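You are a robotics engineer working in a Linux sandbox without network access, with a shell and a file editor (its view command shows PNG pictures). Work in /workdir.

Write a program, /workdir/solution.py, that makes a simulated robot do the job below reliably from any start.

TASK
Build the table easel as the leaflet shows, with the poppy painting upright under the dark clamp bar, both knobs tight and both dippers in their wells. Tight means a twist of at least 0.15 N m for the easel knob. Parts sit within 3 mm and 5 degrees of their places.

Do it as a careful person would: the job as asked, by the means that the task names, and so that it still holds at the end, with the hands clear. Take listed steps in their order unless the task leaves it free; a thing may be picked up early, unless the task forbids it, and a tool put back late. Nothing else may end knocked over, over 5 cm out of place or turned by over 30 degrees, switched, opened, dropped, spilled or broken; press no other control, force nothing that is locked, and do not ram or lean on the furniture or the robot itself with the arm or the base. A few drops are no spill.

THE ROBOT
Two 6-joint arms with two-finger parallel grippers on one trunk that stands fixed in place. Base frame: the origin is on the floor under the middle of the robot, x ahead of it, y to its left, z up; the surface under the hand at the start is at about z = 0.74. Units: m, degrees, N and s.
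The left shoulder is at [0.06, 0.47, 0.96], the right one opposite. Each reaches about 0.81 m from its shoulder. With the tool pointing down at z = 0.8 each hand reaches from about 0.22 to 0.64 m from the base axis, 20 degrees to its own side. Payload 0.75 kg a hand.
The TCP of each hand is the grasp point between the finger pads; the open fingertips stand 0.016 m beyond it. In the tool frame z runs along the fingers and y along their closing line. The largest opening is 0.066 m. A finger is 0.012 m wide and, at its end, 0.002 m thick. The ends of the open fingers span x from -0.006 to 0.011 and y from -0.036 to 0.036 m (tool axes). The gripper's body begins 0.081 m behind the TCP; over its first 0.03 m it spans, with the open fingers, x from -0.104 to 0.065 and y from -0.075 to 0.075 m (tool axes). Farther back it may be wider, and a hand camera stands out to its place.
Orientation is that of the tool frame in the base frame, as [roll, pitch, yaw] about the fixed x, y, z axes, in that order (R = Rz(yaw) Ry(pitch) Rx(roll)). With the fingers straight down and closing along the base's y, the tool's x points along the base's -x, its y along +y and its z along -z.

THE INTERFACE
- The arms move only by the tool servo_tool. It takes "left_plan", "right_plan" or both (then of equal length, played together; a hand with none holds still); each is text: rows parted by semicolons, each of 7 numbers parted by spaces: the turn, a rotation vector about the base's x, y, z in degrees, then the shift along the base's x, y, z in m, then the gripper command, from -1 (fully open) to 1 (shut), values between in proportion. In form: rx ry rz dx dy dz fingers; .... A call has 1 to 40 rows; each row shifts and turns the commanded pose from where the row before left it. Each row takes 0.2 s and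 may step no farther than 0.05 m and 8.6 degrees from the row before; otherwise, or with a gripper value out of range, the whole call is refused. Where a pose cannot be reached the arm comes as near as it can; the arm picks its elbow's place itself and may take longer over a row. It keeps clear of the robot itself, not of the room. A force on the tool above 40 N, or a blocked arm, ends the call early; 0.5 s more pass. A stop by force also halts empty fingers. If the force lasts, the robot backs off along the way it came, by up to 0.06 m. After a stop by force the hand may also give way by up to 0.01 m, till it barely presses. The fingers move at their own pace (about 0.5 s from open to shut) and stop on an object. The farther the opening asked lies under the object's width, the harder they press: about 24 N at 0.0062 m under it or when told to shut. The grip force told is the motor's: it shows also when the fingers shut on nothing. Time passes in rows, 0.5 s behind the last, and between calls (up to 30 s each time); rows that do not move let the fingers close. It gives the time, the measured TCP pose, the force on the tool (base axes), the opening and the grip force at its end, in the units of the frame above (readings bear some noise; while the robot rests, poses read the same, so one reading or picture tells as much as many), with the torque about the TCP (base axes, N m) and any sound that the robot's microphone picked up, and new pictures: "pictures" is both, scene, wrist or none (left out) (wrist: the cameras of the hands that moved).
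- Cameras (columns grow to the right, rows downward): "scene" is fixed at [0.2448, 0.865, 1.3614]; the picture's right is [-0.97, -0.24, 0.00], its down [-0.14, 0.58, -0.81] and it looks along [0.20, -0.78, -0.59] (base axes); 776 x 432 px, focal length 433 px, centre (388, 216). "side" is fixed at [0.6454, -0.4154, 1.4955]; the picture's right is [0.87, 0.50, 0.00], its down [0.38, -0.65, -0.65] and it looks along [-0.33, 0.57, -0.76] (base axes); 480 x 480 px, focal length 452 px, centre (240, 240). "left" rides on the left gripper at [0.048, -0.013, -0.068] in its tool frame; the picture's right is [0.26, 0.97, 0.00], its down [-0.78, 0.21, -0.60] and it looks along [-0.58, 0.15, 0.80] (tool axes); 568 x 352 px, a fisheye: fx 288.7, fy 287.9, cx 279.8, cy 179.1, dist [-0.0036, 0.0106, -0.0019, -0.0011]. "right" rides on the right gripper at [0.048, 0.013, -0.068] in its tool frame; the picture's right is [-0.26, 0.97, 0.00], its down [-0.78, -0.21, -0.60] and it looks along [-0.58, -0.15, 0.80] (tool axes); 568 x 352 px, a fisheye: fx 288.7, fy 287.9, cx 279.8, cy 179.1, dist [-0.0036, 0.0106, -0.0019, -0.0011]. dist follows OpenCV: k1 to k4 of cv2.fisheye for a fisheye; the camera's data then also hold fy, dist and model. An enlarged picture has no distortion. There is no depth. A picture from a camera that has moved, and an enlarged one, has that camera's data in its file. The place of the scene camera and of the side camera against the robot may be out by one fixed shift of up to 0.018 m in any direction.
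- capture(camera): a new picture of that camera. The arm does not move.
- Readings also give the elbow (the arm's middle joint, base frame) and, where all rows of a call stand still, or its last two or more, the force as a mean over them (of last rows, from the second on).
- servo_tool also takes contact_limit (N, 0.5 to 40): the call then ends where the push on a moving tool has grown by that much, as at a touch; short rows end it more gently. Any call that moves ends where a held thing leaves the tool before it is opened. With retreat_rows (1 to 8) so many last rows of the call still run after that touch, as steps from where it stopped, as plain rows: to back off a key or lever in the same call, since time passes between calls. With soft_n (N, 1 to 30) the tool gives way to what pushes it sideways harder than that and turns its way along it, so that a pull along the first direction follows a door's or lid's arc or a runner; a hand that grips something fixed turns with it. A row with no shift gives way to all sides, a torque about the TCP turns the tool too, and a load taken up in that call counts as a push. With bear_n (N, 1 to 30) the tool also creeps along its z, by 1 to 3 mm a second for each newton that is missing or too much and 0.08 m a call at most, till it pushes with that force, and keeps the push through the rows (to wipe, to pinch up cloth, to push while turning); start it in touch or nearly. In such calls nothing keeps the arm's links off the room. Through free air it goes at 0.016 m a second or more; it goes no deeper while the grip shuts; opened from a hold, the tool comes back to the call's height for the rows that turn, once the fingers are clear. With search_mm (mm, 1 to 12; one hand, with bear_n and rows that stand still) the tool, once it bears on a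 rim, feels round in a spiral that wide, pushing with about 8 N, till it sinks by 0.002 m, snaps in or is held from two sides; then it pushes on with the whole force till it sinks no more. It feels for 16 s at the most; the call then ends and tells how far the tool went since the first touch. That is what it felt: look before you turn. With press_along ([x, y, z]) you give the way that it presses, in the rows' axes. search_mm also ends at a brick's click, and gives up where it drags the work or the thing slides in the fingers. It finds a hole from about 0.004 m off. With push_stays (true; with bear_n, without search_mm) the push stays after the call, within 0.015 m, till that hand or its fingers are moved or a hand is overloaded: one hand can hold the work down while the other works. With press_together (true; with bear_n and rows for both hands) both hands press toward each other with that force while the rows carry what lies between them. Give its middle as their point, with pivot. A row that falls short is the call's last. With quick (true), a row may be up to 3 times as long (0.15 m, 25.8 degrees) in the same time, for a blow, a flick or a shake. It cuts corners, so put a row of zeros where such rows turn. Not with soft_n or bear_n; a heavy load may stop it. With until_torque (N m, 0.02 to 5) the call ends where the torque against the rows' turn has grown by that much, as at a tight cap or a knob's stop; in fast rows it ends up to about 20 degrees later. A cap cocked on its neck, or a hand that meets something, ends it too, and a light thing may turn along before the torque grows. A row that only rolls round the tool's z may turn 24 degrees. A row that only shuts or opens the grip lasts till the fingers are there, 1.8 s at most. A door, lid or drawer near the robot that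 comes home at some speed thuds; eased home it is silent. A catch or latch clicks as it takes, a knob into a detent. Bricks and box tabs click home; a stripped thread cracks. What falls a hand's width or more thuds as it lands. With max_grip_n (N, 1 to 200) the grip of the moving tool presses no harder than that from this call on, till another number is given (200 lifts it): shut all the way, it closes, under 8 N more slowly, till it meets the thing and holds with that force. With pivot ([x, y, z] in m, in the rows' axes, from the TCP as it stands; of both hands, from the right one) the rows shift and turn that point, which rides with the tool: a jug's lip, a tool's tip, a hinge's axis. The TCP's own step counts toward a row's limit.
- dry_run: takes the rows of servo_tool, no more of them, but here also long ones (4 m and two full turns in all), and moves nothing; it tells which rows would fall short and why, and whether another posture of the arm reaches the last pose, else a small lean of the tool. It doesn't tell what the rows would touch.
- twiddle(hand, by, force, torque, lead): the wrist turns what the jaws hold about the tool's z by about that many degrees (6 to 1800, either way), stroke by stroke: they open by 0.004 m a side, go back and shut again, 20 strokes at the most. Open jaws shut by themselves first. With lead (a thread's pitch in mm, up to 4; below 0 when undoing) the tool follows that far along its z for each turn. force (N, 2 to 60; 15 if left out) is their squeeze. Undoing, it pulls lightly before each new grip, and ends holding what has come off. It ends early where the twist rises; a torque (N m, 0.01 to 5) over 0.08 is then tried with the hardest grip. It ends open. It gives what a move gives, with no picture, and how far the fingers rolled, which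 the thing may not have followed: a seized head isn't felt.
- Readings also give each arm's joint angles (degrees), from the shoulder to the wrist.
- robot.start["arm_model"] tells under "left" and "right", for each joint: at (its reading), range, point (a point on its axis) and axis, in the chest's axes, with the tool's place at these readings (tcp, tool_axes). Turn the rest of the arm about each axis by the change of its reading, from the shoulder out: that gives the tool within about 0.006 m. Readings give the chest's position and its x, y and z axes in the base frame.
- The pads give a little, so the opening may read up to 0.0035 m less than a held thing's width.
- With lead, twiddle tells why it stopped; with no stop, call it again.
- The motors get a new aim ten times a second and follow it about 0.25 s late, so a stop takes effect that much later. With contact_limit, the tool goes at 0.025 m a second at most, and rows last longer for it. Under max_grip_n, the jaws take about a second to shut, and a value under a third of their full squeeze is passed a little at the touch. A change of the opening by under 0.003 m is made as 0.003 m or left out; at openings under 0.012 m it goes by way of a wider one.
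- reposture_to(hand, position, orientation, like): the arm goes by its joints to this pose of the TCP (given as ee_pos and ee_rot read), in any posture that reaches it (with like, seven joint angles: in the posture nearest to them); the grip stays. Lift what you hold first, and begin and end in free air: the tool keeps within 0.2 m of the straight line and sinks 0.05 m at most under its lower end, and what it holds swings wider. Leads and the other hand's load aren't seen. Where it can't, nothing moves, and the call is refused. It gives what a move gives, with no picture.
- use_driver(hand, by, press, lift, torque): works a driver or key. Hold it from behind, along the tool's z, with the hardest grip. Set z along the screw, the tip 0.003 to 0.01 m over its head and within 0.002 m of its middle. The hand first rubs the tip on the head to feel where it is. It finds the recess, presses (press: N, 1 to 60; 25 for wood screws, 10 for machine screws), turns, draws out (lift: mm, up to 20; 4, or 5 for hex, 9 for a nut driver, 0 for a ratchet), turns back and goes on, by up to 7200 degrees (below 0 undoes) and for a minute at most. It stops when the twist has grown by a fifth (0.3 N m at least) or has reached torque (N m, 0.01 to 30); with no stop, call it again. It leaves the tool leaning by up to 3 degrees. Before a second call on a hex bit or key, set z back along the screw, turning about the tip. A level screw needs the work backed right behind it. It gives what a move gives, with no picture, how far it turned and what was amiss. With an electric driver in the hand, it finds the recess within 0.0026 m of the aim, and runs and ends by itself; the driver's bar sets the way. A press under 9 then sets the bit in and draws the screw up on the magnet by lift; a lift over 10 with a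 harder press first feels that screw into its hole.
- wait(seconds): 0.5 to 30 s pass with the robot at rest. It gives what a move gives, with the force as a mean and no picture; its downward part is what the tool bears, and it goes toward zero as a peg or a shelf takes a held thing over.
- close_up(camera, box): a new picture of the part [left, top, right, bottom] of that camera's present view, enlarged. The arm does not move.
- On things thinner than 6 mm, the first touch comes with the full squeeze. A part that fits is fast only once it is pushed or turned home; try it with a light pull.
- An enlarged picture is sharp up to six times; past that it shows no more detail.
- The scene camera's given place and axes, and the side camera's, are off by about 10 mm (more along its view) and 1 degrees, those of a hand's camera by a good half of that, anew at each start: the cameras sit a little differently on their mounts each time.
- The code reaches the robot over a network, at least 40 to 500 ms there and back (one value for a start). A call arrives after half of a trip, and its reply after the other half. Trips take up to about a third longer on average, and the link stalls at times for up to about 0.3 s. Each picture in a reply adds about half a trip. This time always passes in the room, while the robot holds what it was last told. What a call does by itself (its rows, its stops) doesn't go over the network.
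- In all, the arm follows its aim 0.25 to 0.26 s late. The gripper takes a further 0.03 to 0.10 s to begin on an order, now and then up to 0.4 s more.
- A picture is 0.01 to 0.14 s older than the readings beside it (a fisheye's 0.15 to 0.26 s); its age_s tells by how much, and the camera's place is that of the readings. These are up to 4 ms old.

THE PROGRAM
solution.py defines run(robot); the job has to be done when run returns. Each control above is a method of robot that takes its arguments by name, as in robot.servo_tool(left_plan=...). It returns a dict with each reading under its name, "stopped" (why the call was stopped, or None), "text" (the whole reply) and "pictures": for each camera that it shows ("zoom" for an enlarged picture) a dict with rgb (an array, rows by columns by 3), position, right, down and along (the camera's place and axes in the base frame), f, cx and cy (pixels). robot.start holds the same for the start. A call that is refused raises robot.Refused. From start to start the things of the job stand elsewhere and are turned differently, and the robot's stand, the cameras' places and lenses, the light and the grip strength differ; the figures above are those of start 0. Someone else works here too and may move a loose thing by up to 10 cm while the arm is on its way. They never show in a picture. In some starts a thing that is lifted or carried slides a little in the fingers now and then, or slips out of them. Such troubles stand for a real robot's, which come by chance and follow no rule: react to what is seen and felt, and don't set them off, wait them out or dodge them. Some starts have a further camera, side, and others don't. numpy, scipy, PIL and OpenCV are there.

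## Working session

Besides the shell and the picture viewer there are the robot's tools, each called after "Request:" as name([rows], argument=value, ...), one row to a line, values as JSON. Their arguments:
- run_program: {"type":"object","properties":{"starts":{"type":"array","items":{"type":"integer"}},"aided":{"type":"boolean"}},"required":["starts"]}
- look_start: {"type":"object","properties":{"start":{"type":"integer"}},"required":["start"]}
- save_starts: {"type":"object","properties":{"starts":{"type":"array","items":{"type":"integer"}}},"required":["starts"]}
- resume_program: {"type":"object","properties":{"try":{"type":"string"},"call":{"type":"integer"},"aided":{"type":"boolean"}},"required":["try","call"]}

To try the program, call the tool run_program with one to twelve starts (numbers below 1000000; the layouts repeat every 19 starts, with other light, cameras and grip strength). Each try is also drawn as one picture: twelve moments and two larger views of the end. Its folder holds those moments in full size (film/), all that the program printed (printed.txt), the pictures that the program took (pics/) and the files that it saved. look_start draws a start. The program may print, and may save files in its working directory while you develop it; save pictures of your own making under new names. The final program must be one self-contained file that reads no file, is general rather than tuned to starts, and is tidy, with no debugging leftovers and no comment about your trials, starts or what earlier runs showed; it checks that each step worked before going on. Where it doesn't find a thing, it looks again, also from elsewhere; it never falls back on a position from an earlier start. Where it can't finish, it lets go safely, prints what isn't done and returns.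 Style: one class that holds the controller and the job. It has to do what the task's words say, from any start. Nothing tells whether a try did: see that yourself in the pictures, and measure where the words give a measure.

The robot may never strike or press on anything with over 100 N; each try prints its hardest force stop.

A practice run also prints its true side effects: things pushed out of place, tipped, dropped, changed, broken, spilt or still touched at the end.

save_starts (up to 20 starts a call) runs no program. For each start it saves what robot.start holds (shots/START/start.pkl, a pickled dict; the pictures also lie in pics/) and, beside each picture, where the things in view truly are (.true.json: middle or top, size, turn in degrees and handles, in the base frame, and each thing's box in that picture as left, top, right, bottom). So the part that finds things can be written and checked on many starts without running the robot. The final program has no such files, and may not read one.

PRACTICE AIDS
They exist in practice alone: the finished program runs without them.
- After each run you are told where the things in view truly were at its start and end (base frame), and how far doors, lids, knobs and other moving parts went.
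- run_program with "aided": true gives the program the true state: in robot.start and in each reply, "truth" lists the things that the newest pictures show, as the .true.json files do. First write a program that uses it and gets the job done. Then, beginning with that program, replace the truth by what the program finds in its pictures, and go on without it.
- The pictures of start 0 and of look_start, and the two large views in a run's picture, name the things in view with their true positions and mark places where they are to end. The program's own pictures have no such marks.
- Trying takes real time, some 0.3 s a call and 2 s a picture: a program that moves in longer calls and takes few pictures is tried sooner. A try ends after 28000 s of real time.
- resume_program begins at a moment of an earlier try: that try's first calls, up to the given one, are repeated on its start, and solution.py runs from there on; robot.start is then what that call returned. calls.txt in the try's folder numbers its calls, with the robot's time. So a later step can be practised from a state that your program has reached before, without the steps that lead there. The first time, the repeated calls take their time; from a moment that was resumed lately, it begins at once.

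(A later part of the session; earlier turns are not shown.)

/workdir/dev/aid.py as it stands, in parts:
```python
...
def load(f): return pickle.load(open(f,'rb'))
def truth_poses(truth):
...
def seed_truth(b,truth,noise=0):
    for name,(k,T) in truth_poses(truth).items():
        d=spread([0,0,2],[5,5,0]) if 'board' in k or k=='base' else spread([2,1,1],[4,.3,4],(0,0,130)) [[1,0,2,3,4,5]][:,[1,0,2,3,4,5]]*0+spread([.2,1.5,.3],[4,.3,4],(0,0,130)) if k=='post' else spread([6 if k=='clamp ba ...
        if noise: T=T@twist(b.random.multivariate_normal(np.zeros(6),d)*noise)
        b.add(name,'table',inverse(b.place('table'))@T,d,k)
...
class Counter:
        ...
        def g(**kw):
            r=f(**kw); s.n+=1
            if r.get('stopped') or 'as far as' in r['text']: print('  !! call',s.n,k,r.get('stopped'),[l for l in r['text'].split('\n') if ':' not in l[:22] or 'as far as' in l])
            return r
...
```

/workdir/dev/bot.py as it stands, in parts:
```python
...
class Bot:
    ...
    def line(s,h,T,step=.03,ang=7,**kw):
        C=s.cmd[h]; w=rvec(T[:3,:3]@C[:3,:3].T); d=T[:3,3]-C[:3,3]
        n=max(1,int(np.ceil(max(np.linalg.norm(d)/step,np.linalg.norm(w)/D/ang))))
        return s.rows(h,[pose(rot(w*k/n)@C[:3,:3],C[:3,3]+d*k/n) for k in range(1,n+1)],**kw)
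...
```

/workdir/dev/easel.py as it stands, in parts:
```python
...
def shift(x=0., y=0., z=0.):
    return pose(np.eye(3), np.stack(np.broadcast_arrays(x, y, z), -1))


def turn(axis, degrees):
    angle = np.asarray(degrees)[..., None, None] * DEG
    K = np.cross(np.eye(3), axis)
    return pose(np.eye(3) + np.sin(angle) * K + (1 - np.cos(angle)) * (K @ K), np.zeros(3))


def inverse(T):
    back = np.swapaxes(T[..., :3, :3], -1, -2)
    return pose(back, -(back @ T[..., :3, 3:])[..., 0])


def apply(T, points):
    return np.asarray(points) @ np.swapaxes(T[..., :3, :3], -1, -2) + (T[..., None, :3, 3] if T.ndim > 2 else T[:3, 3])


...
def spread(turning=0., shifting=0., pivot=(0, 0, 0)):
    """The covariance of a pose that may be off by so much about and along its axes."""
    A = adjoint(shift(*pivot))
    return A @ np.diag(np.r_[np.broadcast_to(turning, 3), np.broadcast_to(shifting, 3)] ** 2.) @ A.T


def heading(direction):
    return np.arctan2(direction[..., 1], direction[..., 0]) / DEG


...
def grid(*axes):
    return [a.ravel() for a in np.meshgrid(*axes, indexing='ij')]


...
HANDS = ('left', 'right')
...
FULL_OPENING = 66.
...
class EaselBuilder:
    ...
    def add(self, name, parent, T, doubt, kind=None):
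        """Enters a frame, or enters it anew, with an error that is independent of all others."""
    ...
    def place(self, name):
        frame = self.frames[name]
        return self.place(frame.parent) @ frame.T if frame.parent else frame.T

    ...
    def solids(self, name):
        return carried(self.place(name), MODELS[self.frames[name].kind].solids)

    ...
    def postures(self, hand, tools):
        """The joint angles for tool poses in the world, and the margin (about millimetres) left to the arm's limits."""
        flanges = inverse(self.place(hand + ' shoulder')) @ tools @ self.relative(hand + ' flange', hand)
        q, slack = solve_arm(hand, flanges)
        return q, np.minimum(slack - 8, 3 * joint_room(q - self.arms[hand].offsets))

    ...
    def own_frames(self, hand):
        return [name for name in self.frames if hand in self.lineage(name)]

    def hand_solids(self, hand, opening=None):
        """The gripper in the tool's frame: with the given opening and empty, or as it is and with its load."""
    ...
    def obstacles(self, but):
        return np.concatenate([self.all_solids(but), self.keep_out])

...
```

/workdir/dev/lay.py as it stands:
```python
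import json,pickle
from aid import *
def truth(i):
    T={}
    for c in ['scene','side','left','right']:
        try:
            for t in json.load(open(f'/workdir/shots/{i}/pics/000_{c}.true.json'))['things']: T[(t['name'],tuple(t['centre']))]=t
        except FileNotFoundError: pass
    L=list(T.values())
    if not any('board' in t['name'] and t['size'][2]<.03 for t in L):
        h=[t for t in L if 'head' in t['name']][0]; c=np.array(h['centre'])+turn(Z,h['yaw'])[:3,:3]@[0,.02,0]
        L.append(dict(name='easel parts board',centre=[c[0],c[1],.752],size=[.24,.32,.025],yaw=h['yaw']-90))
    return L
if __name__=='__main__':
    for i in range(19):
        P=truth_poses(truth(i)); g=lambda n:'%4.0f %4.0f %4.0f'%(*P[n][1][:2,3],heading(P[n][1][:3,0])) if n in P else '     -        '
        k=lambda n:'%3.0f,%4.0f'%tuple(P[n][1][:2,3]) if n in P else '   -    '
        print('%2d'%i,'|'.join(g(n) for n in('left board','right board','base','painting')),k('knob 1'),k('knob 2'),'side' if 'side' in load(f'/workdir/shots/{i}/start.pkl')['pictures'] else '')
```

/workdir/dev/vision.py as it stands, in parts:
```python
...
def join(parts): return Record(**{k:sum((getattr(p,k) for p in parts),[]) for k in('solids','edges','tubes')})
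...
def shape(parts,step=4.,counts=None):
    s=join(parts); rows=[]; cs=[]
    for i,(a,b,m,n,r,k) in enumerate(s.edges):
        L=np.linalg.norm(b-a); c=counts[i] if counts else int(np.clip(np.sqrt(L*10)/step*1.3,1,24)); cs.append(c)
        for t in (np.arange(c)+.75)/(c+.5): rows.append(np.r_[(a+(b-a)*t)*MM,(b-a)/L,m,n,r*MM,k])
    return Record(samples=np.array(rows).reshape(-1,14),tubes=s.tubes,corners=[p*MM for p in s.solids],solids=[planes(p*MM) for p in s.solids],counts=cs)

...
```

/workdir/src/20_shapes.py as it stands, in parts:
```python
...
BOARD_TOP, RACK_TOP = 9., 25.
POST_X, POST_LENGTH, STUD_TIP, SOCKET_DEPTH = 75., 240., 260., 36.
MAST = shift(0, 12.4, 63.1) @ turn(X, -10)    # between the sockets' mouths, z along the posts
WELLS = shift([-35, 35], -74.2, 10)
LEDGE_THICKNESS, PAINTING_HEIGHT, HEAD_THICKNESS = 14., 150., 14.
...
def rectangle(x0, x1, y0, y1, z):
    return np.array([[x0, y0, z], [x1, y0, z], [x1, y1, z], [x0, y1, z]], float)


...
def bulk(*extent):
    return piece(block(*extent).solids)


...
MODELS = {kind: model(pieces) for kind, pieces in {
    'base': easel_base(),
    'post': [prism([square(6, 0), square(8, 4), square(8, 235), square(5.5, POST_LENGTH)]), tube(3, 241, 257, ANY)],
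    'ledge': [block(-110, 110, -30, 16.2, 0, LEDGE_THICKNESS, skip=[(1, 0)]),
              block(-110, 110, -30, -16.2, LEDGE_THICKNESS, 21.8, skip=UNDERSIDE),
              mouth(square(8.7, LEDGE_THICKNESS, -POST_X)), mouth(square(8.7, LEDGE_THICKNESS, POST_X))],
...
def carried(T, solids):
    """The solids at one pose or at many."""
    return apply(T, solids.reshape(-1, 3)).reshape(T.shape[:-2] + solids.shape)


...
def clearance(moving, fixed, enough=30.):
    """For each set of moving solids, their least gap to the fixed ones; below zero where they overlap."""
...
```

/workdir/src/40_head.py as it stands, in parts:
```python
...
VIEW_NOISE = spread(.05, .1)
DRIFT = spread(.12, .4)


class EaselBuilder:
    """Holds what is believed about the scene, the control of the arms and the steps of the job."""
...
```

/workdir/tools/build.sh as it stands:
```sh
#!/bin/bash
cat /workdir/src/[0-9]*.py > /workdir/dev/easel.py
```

Request:
resume_program(try="021_start11", call=408, aided=true)

```text
start 11: the program ran to its end; ended at 951 s after 111 calls; force stops 0; side effects: easel knob1 is still touched; picture: runs/022_start11/film.png
truly, at the start (base frame, m): easel base middle [0.45, 0.095, 0.773], turned -92.0 degrees; easel post middle [0.389, 0.451, 0.773], turned -85.0 degrees; water dipper middle [0.289, -0.127, 0.769], turned -85.0 degrees; easel post middle [0.394, 0.401, 0.773], turned -85.0 degrees; water dipper middle [0.297, -0.217, 0.769], turned -85.0 degrees; easel ledge middle [0.366, -0.165, 0.776], turned -85.0 degrees; poppy painting middle [0.542, -0.15, 0.824], turned -85.0 degrees; easel clamp bar middle [0.444, -0.159, 0.771], turned -85.0 degrees; easel head rail middle [0.399, 0.342, 0.772], turned 5.0 degrees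; easel knob middle [0.41, 0.272, 0.758], turned 39.0 degrees; easel knob middle [0.519, 0.3, 0.758], turned -159.0 degrees; easel parts board middle [0.408, -0.162, 0.759], turned -85.0 degrees; easel parts board middle [0.397, 0.361, 0.752], turned -85.0 degrees
truly, at the end (base frame, m): easel base middle [0.36, 0.112, 0.773], turned -89.0 degrees; easel post middle [0.388, 0.187, 0.896], turned -91.0 degrees; water dipper middle [0.289, -0.127, 0.769], turned -85.0 degrees; easel post middle [0.389, 0.037, 0.896], turned -179.0 degrees; water dipper middle [0.297, -0.217, 0.769], turned -85.0 degrees; easel ledge middle [0.368, 0.112, 0.815], turned -89.0 degrees; poppy painting middle [0.376, 0.114, 0.893], turned -89.0 degrees; easel clamp bar middle [0.397, 0.113, 0.972], turned -90.0 degrees; easel head rail middle [0.408, 0.112, 1.011], turned 89.0 degrees; easel knob middle [0.41, 0.272, 0.758], turned 39.0 degrees; easel knob middle [0.411, 0.187, 1.027], turned -88.0 degrees; easel leaflet middle [0.74, 0.07, 0.873], turned -81.0 degrees; easel parts board middle [0.397, 0.361, 0.752], turned -85.0 degrees; easel parts board middle [0.408, -0.162, 0.759], turned -85.0 degrees
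  0.46  -0.12 -54.63  -0.73   0.83   6.48] 0.01 26.8 ([0.414, 0.188, 1.031], 116.0)
751 [  0.68  -0.15 -54.23  -0.85   0.16   3.88] 0.022 27.2 ([0.414, 0.187, 1.03], -97.0)
965 [  0.47  -0.22 -54.11  -0.72   1.15   3.43] 0.009 26.700000000000003 ([0.413, 0.188, 1.03], 49.0)
1180 [  0.9   -0.25 -54.85  -1.09   0.24   3.1 ] 0.021 26.700000000000003 ([0.414, 0.187, 1.029], -166.0)
1394 [  0.82  -0.23 -54.28  -1.38   0.59   3.01] 0.047 26.700000000000003 ([0.414, 0.188, 1.028], -20.0)
1608 [  0.7   -0.2  -54.41  -0.5    0.27   1.84] 0.043 27.2 ([0.414, 0.188, 1.028], 126.0)
1823 [  0.64  -0.04 -54.41  -0.65   0.13   0.93] 0.027 26.8 ([0.414, 0.188, 1.027], -88.0)
2010 [  0.09   0.05 -27.25  -0.57   1.22   1.63] 0.004 26.700000000000003 ([0.412, 0.188, 1.027], 85.0)
== near call 475 t=912 cpu=1
2169 [ 0.37 -0.31  1.13  0.59  2.06  0.98] 0.173 26.700000000000003 [([0.36, 0.111, 0.773], -88.0), ([0.411, 0.19, 1.027], -74.0)]
2173 [ 0.4  -0.26 -2.57  0.43  1.94  0.95] 0.211 26.700000000000003 [([0.36, 0.111, 0.773], -88.0), ([0.411, 0.189, 1.027], -77.0)]
2177 [ 0.46 -0.33 -6.62  0.07  1.88  0.84] 0.3 26.700000000000003 [([0.36, 0.111, 0.773], -88.0), ([0.411, 0.189, 1.027], -81.0)]
2180 [  0.5   -0.23 -10.16  -0.2    1.48   0.85] 0.317 26.700000000000003 [([0.36, 0.111, 0.773], -88.0), ([0.412, 0.189, 1.027], -84.0)]
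2185 [  0.39  -0.14 -14.43   0.24   1.42   1.01] 0.314 26.5 [([0.36, 0.111, 0.773], -89.0), ([0.412, 0.189, 1.027], -85.0)]
2188 [  0.52  -0.2  -17.87   0.95   1.53   0.99] 0.384 26.5 [([0.36, 0.111, 0.773], -89.0), ([0.412, 0.189, 1.027], -86.0)]
2192 [  0.47  -0.18 -21.93   1.45   1.6    1.3 ] 0.355 26.700000000000003 [([0.36, 0.112, 0.773], -89.0), ([0.412, 0.189, 1.027], -87.0)]
2196 [  0.58  -0.2  -26.19   1.56   1.35   1.42] 0.245 26.5 [([0.36, 0.112, 0.773], -89.0), ([0.411, 0.188, 1.027], -87.0)]
2200 [  0.54  -0.19 -30.15   1.81   0.27   1.36] 0.279 26.700000000000003 [([0.36, 0.112, 0.773], -89.0), ([0.412, 0.188, 1.027], -87.0)]
2204 [  0.41  -0.07 -33.82   1.62   0.11   1.32] 0.39 26.8 [([0.36, 0.112, 0.773], -89.0), ([0.412, 0.188, 1.027], -88.0)]
2208 [  0.45  -0.14 -37.98   1.61   0.07   1.31] 0.279 27.0 [([0.36, 0.112, 0.773], -89.0), ([0.411, 0.187, 1.027], -88.0)]
2212 [  0.54  -0.08 -42.2    0.72   1.     1.27] 0.271 27.0 [([0.36, 0.112, 0.773], -89.0), ([0.411, 0.187, 1.027], -88.0)]
[0.037, 0.059, 0.069, 0.044, 0.052, 0.043, 0.023, 0.013, 0.033, 0.051, 0.018, 0.059, 0.039, 0.074, 0.017, 0.052, 0.058, 0.069, (2161, 0.108, -66.0)]
```

```bash
cd /workdir; cut -c1-200 runs/022_start11/printed.txt | head -16
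```

```text
107.06002405940076 [ -0.06  -0.14 -54.56   0.72   1.06   6.15] 0.009 [('base', [0.36, 0.111, 0.773], -88.0, 0, {}), ('knob', [0.413, 0.189, 1.032], -174.0, 10, {})]
322 [  0.39   0.06 -54.71  -0.69  -0.77   5.65] 0.011 26.5 ([0.415, 0.187, 1.031], -29.0)
537 [  0.46  -0.12 -54.63  -0.73   0.83   6.48] 0.01 26.8 ([0.414, 0.188, 1.031], 116.0)
751 [  0.68  -0.15 -54.23  -0.85   0.16   3.88] 0.022 27.2 ([0.414, 0.187, 1.03], -97.0)
965 [  0.47  -0.22 -54.11  -0.72   1.15   3.43] 0.009 26.700000000000003 ([0.413, 0.188, 1.03], 49.0)
1180 [  0.9   -0.25 -54.85  -1.09   0.24   3.1 ] 0.021 26.700000000000003 ([0.414, 0.187, 1.029], -166.0)
1394 [  0.82  -0.23 -54.28  -1.38   0.59   3.01] 0.047 26.700000000000003 ([0.414, 0.188, 1.028], -20.0)
1608 [  0.7   -0.2  -54.41  -0.5    0.27   1.84] 0.043 27.2 ([0.414, 0.188, 1.028], 126.0)
1823 [  0.64  -0.04 -54.41  -0.65   0.13   0.93] 0.027 26.8 ([0.414, 0.188, 1.027], -88.0)
2010 [  0.09   0.05 -27.25  -0.57   1.22   1.63] 0.004 26.700000000000003 ([0.412, 0.188, 1.027], 85.0)
== near call 475 t=912 cpu=1
2169 [ 0.37 -0.31  1.13  0.59  2.06  0.98] 0.173 26.700000000000003 [([0.36, 0.111, 0.773], -88.0), ([0.411, 0.19, 1.027], -74.0)]
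2173 [ 0.4  -0.26 -2.57  0.43  1.94  0.95] 0.211 26.700000000000003 [([0.36, 0.111, 0.773], -88.0), ([0.411, 0.189, 1.027], -77.0)]
2177 [ 0.46 -0.33 -6.62  0.07  1.88  0.84] 0.3 26.700000000000003 [([0.36, 0.111, 0.773], -88.0), ([0.411, 0.189, 1.027], -81.0)]
2180 [  0.5   -0.23 -10.16  -0.2    1.48   0.85] 0.317 26.700000000000003 [([0.36, 0.111, 0.773], -88.0), ([0.412, 0.189, 1.027], -84.0)]
2185 [  0.39  -0.14 -14.43   0.24   1.42   1.01] 0.314 26.5 [([0.36, 0.111, 0.773], -89.0), ([0.412, 0.189, 1.027], -85.0)]
```

```bash
cd /workdir; cd dev; python3 - <<'EOF'
from lay import *
for i in range(19):
    L=truth(i); P=truth_poses(L); B=P['right board'][1] if 'right board' in P else P['painting'][1]@shift(0,-135,-9)
    out=[]
    for t in L:
        if 'leaflet' in t['name']: out.append('leaf %s %s yaw %d tilt %d'%(np.round(np.multiply(t['centre'],1000)),t['size'],t['yaw'],t['tilt']))
        if 'shirt' in t['name']:
            c=apply(inverse(B),np.array(t['corners'])*1000); out.append('shirt x>%.0f y %.0f..%.0f top %s'%(c[:,0].min(),c[:,1].min(),c[:,1].max(),t['top_z']))
    r=lambda n:(lambda T:'%s(%.0f,%.0f,%.0f|%.0f)'%(n[:2],*T[:3,3],heading(T[:3,0])))(inverse(B)@P[n][1]) if n in P else '-'
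    print(i,*out,r('painting'),r('ledge'),r('clamp bar'))
print(sorted({t['name'] for i in range(19) for t in truth(i)}))
EOF
```

```text
0 leaf [714. 200. 873.] [0.42, 0.193, 0.265] yaw -96 tilt 0 pa(-2,135,9|-0) le(-1,-35,25|-0) cl(-10,77,17|10)
1 pa(1,135,9|-0) le(-0,-35,25|-0) cl(-0,40,25|-0)
2 pa(-1,135,9|-0) le(0,-35,25|-0) cl(35,67,21|170)
3 pa(1,135,9|0) le(-0,-35,25|0) cl(-0,40,25|0)
4 pa(-0,135,9|-0) le(0,-35,25|-0) cl(-0,40,25|-0)
5 pa(1,135,9|-0) le(0,-35,25|-0) cl(-9,80,18|-12)
6 pa(-1,135,9|0) le(-1,-35,25|0) cl(24,60,22|-177)
7 pa(0,135,9|0) le(0,-35,25|0) cl(0,40,25|0)
8 leaf [715.   2. 873.] [0.42, 0.193, 0.265] yaw -96 tilt 0 pa(0,135,9|-0) le(-1,-35,25|-0) cl(-0,40,25|-0)
9 pa(-0,135,9|-0) le(0,-35,25|-0) cl(-44,82,13|13)
10 shirt x>145 y 17..270 top 0.803 leaf [ 753. -138.  873.] [0.42, 0.193, 0.265] yaw -92 tilt 0 pa(-1,135,9|-0) le(0,-34,25|-0) cl(-0,40,25|-0)
11 pa(-0,135,9|-0) le(-1,-35,25|-0) cl(0,40,25|-0)
12 leaf [ 721. -104.  873.] [0.42, 0.193, 0.265] yaw -82 tilt 0 shirt x>165 y 38..292 top 0.803 pa(0,135,9|0) le(0,-35,25|0) cl(-10,58,25|27)
13 pa(-1,134,9|-0) le(0,-35,25|-0) cl(-0,40,25|-0)
14 pa(0,135,9|0) le(0,-35,25|0) cl(-4,12,25|-178)
15 pa(-0,135,9|0) le(-0,-35,25|0) cl(0,40,25|0)
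16 shirt x>171 y 5..257 top 0.803 pa(1,134,9|-0) le(0,-35,25|-0) cl(0,40,25|-0)
17 pa(-0,135,9|0) le(-0,-35,25|0) cl(-7,47,25|17)
18 leaf [730. 154. 873.] [0.42, 0.193, 0.265] yaw -84 tilt 0 pa(1,135,9|0) le(-0,-35,25|0) cl(0,40,25|0)
['easel base', 'easel clamp bar', 'easel head rail', 'easel knob', 'easel leaflet', 'easel ledge', 'easel parts board', 'easel post', 'poppy painting', 'red painting shirt', 'water dipper']
```

```bash
cd /workdir; cat > src/35_parts.py <<'EOF'
# ---------------------------------------------------------------- how each part is held and where it goes

def pinches(width, cost, x=0., y=0., z=0., facing=(0, 180), tilt=0., depth=12.):
    """Tool poses in a part's frame, for all combinations of the values. The fingertips reach depth past the
    point and close along the y axis, turned by facing about z; the tool leans by tilt about the closing line."""
    x, y, z, facing, tilt, depth = grid(*map(np.atleast_1d, (x, y, z, facing, tilt, depth)))
    poses = shift(x, y, z) @ turn(Z, facing) @ turn(Y, tilt) @ turn(X, 180) @ shift(-3, 0, depth - 16)
    return Record(poses=poses, widths=np.full(len(x), float(width)), costs=cost(Record(x=x, y=y, z=z, tilt=abs(tilt))) + 0 * x)


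def part(*grips, twins=(0,), entry=0., sweep=1):
    """Twins are the turns about z that leave a part the same. Entry is the height over its seat at which it starts
    to engage. Sweep is through how many twins the hand must be able to turn it there."""
    return Record(**{key: np.concatenate([getattr(g, key) for g in grips]) for key in ('poses', 'widths', 'costs')},
                  twins=turn(Z, twins), entry=entry, sweep=sweep)


AROUND = np.arange(24) * 15
LEANS = np.arange(-60, 61, 10)
STUD_START = POST_LENGTH - SOCKET_DEPTH
STUD_END = STUD_TIP - SOCKET_DEPTH
CLAMP_LEVEL = LEDGE_THICKNESS + PAINTING_HEIGHT

PARTS = {
    'base': part(pinches(32, lambda g: g.tilt / 100, x=[-POST_X, POST_X], y=-26, z=14, facing=[90, 270], tilt=LEANS, depth=8)),
    'post': part(pinches(16, lambda g: abs(g.z - 125) / 100, z=[100, 125, 150, 175], facing=0,
                         tilt=[sign * t for sign in (1, -1) for t in range(40, 121, 10)], depth=10),
                 twins=(0, 90, 180, 270), entry=SOCKET_DEPTH),
    'ledge': part(pinches(46.2, lambda g: abs(g.x) / 200, x=[-98, -88, -50, -25, 0, 25, 50, 88, 98], y=-6.9, z=7, tilt=LEANS, depth=8),
                  entry=STUD_END),
    'painting': part(pinches(4, lambda g: abs(g.x) / 150, x=np.arange(-45, 46, 15), z=140, tilt=LEANS, depth=10),
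                     *(pinches(4, lambda g: .4, x=96 * side, z=[80, 110, 140], facing=facing, depth=7,
                               tilt=np.arange(30, 111, 10) * side * (1 if facing == 0 else -1))
                       for side, facing in product((1, -1), (0, 180))), entry=10),
    'clamp bar': part(pinches(40.2, lambda g: abs(g.x) / 200, x=np.arange(-84, 85, 21), y=-3.9, z=11, tilt=LEANS, depth=8),
                      entry=STUD_END - CLAMP_LEVEL),
    'head rail': part(pinches(24, lambda g: abs(g.x) / 200, x=np.arange(-80, 81, 20), z=8, facing=0, tilt=LEANS, depth=6),
                      twins=(0, 180), entry=STUD_END - STUD_START),
    'knob': part(pinches(27.6, lambda g: g.tilt / 80, z=15, facing=0, tilt=LEANS, depth=11.5),
                 twins=AROUND, entry=STUD_END - STUD_START - HEAD_THICKNESS, sweep=5),
    'dipper': part(pinches(40, lambda g: g.tilt / 100, z=30, facing=0, tilt=LEANS, depth=9), twins=AROUND, entry=12),
}
SEATS = {
    'post': MAST @ shift([POST_X, -POST_X], 0, -SOCKET_DEPTH),
    'ledge': MAST[None],
    'painting': MAST @ shift(0, [-11.5], LEDGE_THICKNESS),
    'clamp bar': MAST @ shift(z=[CLAMP_LEVEL]),
    'head rail': MAST @ shift(z=[STUD_START]),
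    'knob': MAST @ shift([POST_X, -POST_X], 0, STUD_START + HEAD_THICKNESS),
    'dipper': WELLS,
}


EOF
sed -i 's/POST_X, POST_LENGTH, STUD_TIP, SOCKET_DEPTH = 75., 240., 260., 36./POST_X, POST_LENGTH, STUD_TIP, SOCKET_DEPTH = 75., 240., 263., 36./' src/20_shapes.py
cat > src/65_planning.py <<'EOF'
    # ------------------------------------------------------------ planning grips

    def scenery(self, but=()):
        """Everything but the arms, their loads and the named things."""
        return self.obstacles([*but, *(name for hand in HANDS for name in self.own_frames(hand))])

    def reach_for(self, hand, tools):
        """How easily the arm makes each run of tool poses (first axis): at most 1, and 0 or less if it can't."""
        q, margin = self.postures(hand, tools)
        return np.minimum(np.minimum(margin.min(0), 70 - np.abs(np.diff(q, axis=0)).max((0, -1))) / 40, 1)

    def room_for(self, hand, tools, openings, fixed, wanted=True):
        """How freely the open gripper passes through each run of tool poses: at most 1, and 0 or less if it can't."""
        room, openings = np.zeros(tools.shape[1:-2]), np.minimum(openings, FULL_OPENING)
        for opening in np.unique(openings):
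            chosen = np.broadcast_to(wanted & (openings == opening), room.shape).copy()
            room[chosen] = 1
            for run in tools:
                if chosen.any():
                    gaps = clearance(carried(run[chosen], self.hand_solids(hand, opening)), fixed, 7.)
                    room[chosen] = np.minimum(room[chosen], (gaps - 1.5) / 5.5)
                    chosen &= room > 0
        return room

    @staticmethod
    def runs(kind, place, lift):
        """For each twin and grip of a part: the tool draws back from it, holds it, and moves it by each lift."""
        tools = place[..., None, None, :, :] @ PARTS[kind].twins[:, None] @ PARTS[kind].poses
        return np.array([tools @ shift(z=-BACK_OFF), tools @ shift(z=-BACK_OFF / 2), tools,
                         *(shift(*np.moveaxis(step, -1, 0))[..., None, None, :, :] @ tools for step in lift)])

    def rate(self, hand, kind, place, lift, fixed, gap):
        """The merit of each twin and grip of a part at a place; minus infinity where it can't be used."""
        tools = self.runs(kind, place, lift)
        reach = self.reach_for(hand, tools)
        room = self.room_for(hand, tools, PARTS[kind].widths + gap, fixed, reach > 0)
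        return np.where((reach > 0) & (room > 0), np.sqrt(abs(reach)) + room / 2 - PARTS[kind].costs, -np.inf)

    def rate_taking(self, hand, name):
        return self.rate(hand, self.frames[name].kind, self.place(name), [40 * Z], self.scenery([name]), OPEN_GAP)

    @staticmethod
    def rise(kind, seat):
        return [share * (PARTS[kind].entry + HOVER) * seat[..., :3, 2] for share in (.25, .6, 1)]

    def rate_sites(self, sites):
        """The merit of building at each of these poses of the base."""
        built = np.concatenate([MODELS['base'].solids, bulk(-400, 400, -400, 400, -20, 0).solids])
        total, notes = np.zeros(len(sites)), []
        for kind, seats in SEATS.items():
            part, merits = PARTS[kind], []
            takes = [{hand: self.rate_taking(hand, name).max(0) for hand in HANDS} for name in self.loose(kind)]
            for seat in seats:
                tools, puts = self.runs(kind, seat, self.rise(kind, seat)), {}
                for hand in HANDS:
                    room = self.room_for(hand, tools, part.widths + RELEASE_GAP, built)
                    put = np.full((len(sites),) + room.shape, -np.inf)
                    reach = np.array([self.reach_for(hand, site @ tools[[0, 2, -1]][:, room > 0]) for site in sites])
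                    put[:, room > 0] = np.where(reach > 0, np.sqrt(abs(reach)) + room[room > 0] / 2, -np.inf)
                    puts[hand] = np.sort(put, 1)[:, -part.sweep] - part.costs
                merits.append([np.max([np.maximum(np.minimum(puts[hand], take[hand] + .3), puts[hand] - 1.5).max(1) for hand in HANDS], 0)
                               for take in takes])
                built = np.concatenate([built, carried(seat, MODELS[kind].solids)])
                notes.append((kind, puts, takes))
            merits = np.maximum(merits, -10)
            total += np.maximum(np.trace(merits), np.trace(merits[::-1]))
        return total, notes

    def loose(self, kind):
        return [name for name, frame in self.frames.items() if frame.kind == kind and frame.parent == 'table']

EOF
python3 - <<'EOF'
s=open('src/40_head.py').read()
s=s.replace("DRIFT = spread(.12, .4)\n","DRIFT = spread(.12, .4)\nBACK_OFF, HOVER, OPEN_GAP, RELEASE_GAP = 50., 18., 14., 9.\n")
open('src/40_head.py','w').write(s)
EOF
tools/build.sh
cat > dev/site1.py <<'EOF'
from lay import *
class Fake:
    def __init__(s,i): s.start=load(f'/workdir/shots/{i}/start.pkl')
def make(i):
    b=EaselBuilder(Fake(i)); L=truth(i); seed_truth(b,L); P=truth_poses(L)
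    if 'right board' not in P: b.add('right board','table',inverse(b.place('table'))@P['painting'][1]@shift(0,-135,-9),spread(1,1),'right board')
    for k in (1,2):
        if 'dipper %d'%k not in P: b.add('dipper %d'%k,'table',b.frames['right board'].T@shift(45*(2*k-3),-115,9),spread(1,1),'dipper')
        if 'post %d'%k not in P: b.add('post %d'%k,'table',b.frames['left board'].T@shift(-140+50*k,-130,33)@turn(X,-90),spread(1,1),'post')
    B=b.place('right board'); b.keep_out=np.r_[b.keep_out,carried(B,np.array(bulk(145,400,0,290,0,63).solids)),carried(B@shift(0,180)@turn(X,-25),np.array(bulk(-700,300,0,50,0,290).solids))]
    return b
if __name__=='__main__':
  for i in map(int,sys.argv[1:]):
    b=make(i); t=time.time()
    L,R=b.place('left board'),b.place('right board'); front=min(apply(L,[[120,-160,0]])[0,0],apply(R,[[-120,-160,0]])[0,0]); mid=(L[1,3]+R[1,3])/2
    dx,dy,yaw=grid([-30,20],np.arange(-45,46,15),np.arange(0,360,15))
    S=shift(0,mid+dy,740)@turn(Z,yaw); foot=apply(S,rectangle(-91,91,-105,105,0))[...,0].min(1); S=shift(front+dx-foot)@S
    fixed=np.concatenate([b.solids(n) for n in b.frames if b.frames[n].kind and b.frames[n].parent=='table' and n!='base'])
    S=S[clearance(carried(S,MODELS['base'].solids),fixed)>8]
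    tot,notes=b.rate_sites(S); k=np.argmax(tot); out=''
    for kind,puts,takes in notes:
        d=lambda h:max(np.minimum(puts[h][k],tk[h]+.3).max() for tk in takes); h=max(HANDS,key=d)
        if d(h)>-5:
            out+=' %s:%s%.1f'%(kind[:2],h[0],d(h))
            if kind=='knob': out+='(%d)'%LEANS[np.argmax(puts[h][k])]
        else: out+=' %s:[put %s take %s]'%(kind[:2].upper(),''.join(h[0] for h in HANDS if puts[h][k].max()>-5),''.join(h[0] for h in HANDS if takes[0][h].max()>-5))
        if kind=='knob' and min(max(tk[h].max() for h in HANDS) for tk in takes)<-5: out+='!notake'
    print(i,len(S),'%.0fs'%(time.time()-t),'front %.0f mid %.0f site %.0f %.0f %.0f'%(front,mid,*S[k,:2,3],heading(S[k,:3,0])),'%.1f'%tot[k],out,flush=True)
EOF
cd dev; (python3 site1.py 0 1 2 3 4 5 6 7 8 9 > /tmp/s1 2>&1 &  python3 site1.py 10 11 12 13 14 15 16 17 18 > /tmp/s2 2>&1; wait); cat /tmp/s1 /tmp/s2
```

```text
0 82 2s front 242 mid 140 site 317 155 -90 10.9  po:l1.5 po:l1.5 le:l0.7 pa:r1.0 CL:[put lr take ] he:l1.5 kn:l0.8(20) kn:l1.2(0) di:l1.4 di:l1.4
1 125 2s front 332 mid 148 site 393 118 0 9.7  po:l1.5 po:l1.4 le:l0.5 PA:[put l take ] CL:[put l take r] he:l1.5 kn:l1.0(-10) kn:l1.3(0) di:r1.3 di:r1.2
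2 64 2s front 391 mid 129 site 452 99 0 8.0  po:l1.5 po:l1.5 LE:[put l take r] PA:[put l take ] CL:[put l take r] he:l1.5 kn:l0.8(20) kn:l1.2(0) di:l1.3 di:r1.1
3 19 1s front 331 mid 50 site 406 65 -90 8.4  po:l1.5 po:l1.5 LE:[put lr take r] pa:r0.9 CL:[put lr take r] he:l1.5 kn:l0.4(60) kn:l0.7(-30) di:l1.3 di:r1.4
4 61 2s front 295 mid -10 site 390 -26 75 10.4  po:l1.5 po:l1.3 LE:[put l take r] pa:r1.1 cl:r1.5 he:l1.5 kn:l1.0(0) kn:l0.6(40) di:r1.5 di:r1.2
5 21 1s front 340 mid 48 site 401 32 0 8.7  po:l1.5 po:l1.5 LE:[put l take r] PA:[put lr take ] CL:[put l take ] he:l1.5 kn:l0.8(20) kn:l1.3(0) di:r1.5 di:r1.4
6 38 1s front 349 mid 9 site 410 24 0 8.7  po:l1.5 po:l1.5 LE:[put lr take r] PA:[put lr take r] CL:[put l take r] he:l1.5 kn:l0.7(-30) kn:l1.3(0) di:r1.5 di:r1.4
7 29 1s front 295 mid 0 site 370 -15 90 10.8  po:l1.5 po:l1.2 le:r-0.0 pa:r1.0 cl:r1.5 he:l1.5 kn:l1.1(0) kn:r0.7(0) di:r1.4 di:l1.1
8 79 2s front 249 mid 66 site 324 21 -90 12.1  po:l1.5 po:l1.5 le:l0.7 pa:r1.3 cl:r1.3 he:l1.5 kn:l0.5(50) kn:l0.8(20) di:r1.4 di:r1.5
9 50 2s front 353 mid 106 site 428 136 -90 8.6  po:l1.5 po:l1.5 LE:[put lr take r] pa:r1.0 CL:[put lr take ] he:l1.5 kn:l0.5(-50) kn:l0.8(20) di:l1.3 di:l1.3
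10 138 2s front 289 mid -58 site 374 -42 15 11.9  po:l1.5 po:l1.4 le:r0.5 pa:r0.9 cl:r1.3 he:l1.5 kn:l0.8(20) kn:l1.0(-10) di:r1.5 di:r1.5
11 62 2s front 238 mid 100 site 313 114 -90 12.0  po:l1.5 po:l1.5 le:l0.7 pa:r1.0 cl:l1.2 he:l1.5 kn:l0.7(-30) kn:l1.2(0) di:l1.3 di:r1.4
12 46 2s front 245 mid -50 site 390 -50 75 11.0  po:l1.5 po:l1.3 LE:[put l take r] pa:r1.4 cl:r1.5 he:l1.5 kn:l1.0(10) kn:r0.7(0) di:r1.5 di:r1.3
13 162 3s front 335 mid -2 site 441 -2 60 9.1  po:l1.5 po:l1.5 LE:[put l take r] PA:[put lr take r] cl:r1.3 he:l1.5 kn:l1.0(-10) kn:l0.7(-30) di:r1.3 di:r0.8
14 24 1s front 402 mid 58 site 463 58 0 8.2  po:l1.5 po:l1.5 LE:[put l take r] PA:[put lr take ] CL:[put l take r] he:l1.5 kn:l0.7(30) kn:l1.2(0) di:r1.4 di:r1.2
15 81 2s front 355 mid -12 site 416 3 0 8.6  po:l1.5 po:l1.5 LE:[put lr take r] PA:[put lr take r] CL:[put lr take r] he:l1.5 kn:l0.7(30) kn:l1.1(0) di:r1.5 di:r1.5
16 71 2s front 392 mid -46 site 453 -31 0 7.4  po:l1.4 po:l1.5 LE:[put lr take r] PA:[put lr take ] CL:[put lr take r] he:l1.5 kn:l0.4(50) kn:l0.9(-20) di:r1.5 di:r1.4
17 92 2s front 345 mid -10 site 430 -10 15 9.2  po:l1.5 po:l1.5 LE:[put lr take r] PA:[put lr take ] cl:r0.8 he:l1.5 kn:l0.7(-30) kn:l1.0(-10) di:r1.5 di:r1.4
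18 111 2s front 252 mid 170 site 410 170 45 12.5  po:l1.5 po:l1.4 le:l0.7 pa:l0.7 cl:l1.2 he:l1.5 kn:l1.3(0) kn:l1.3(0) di:l1.5 di:l1.5
```

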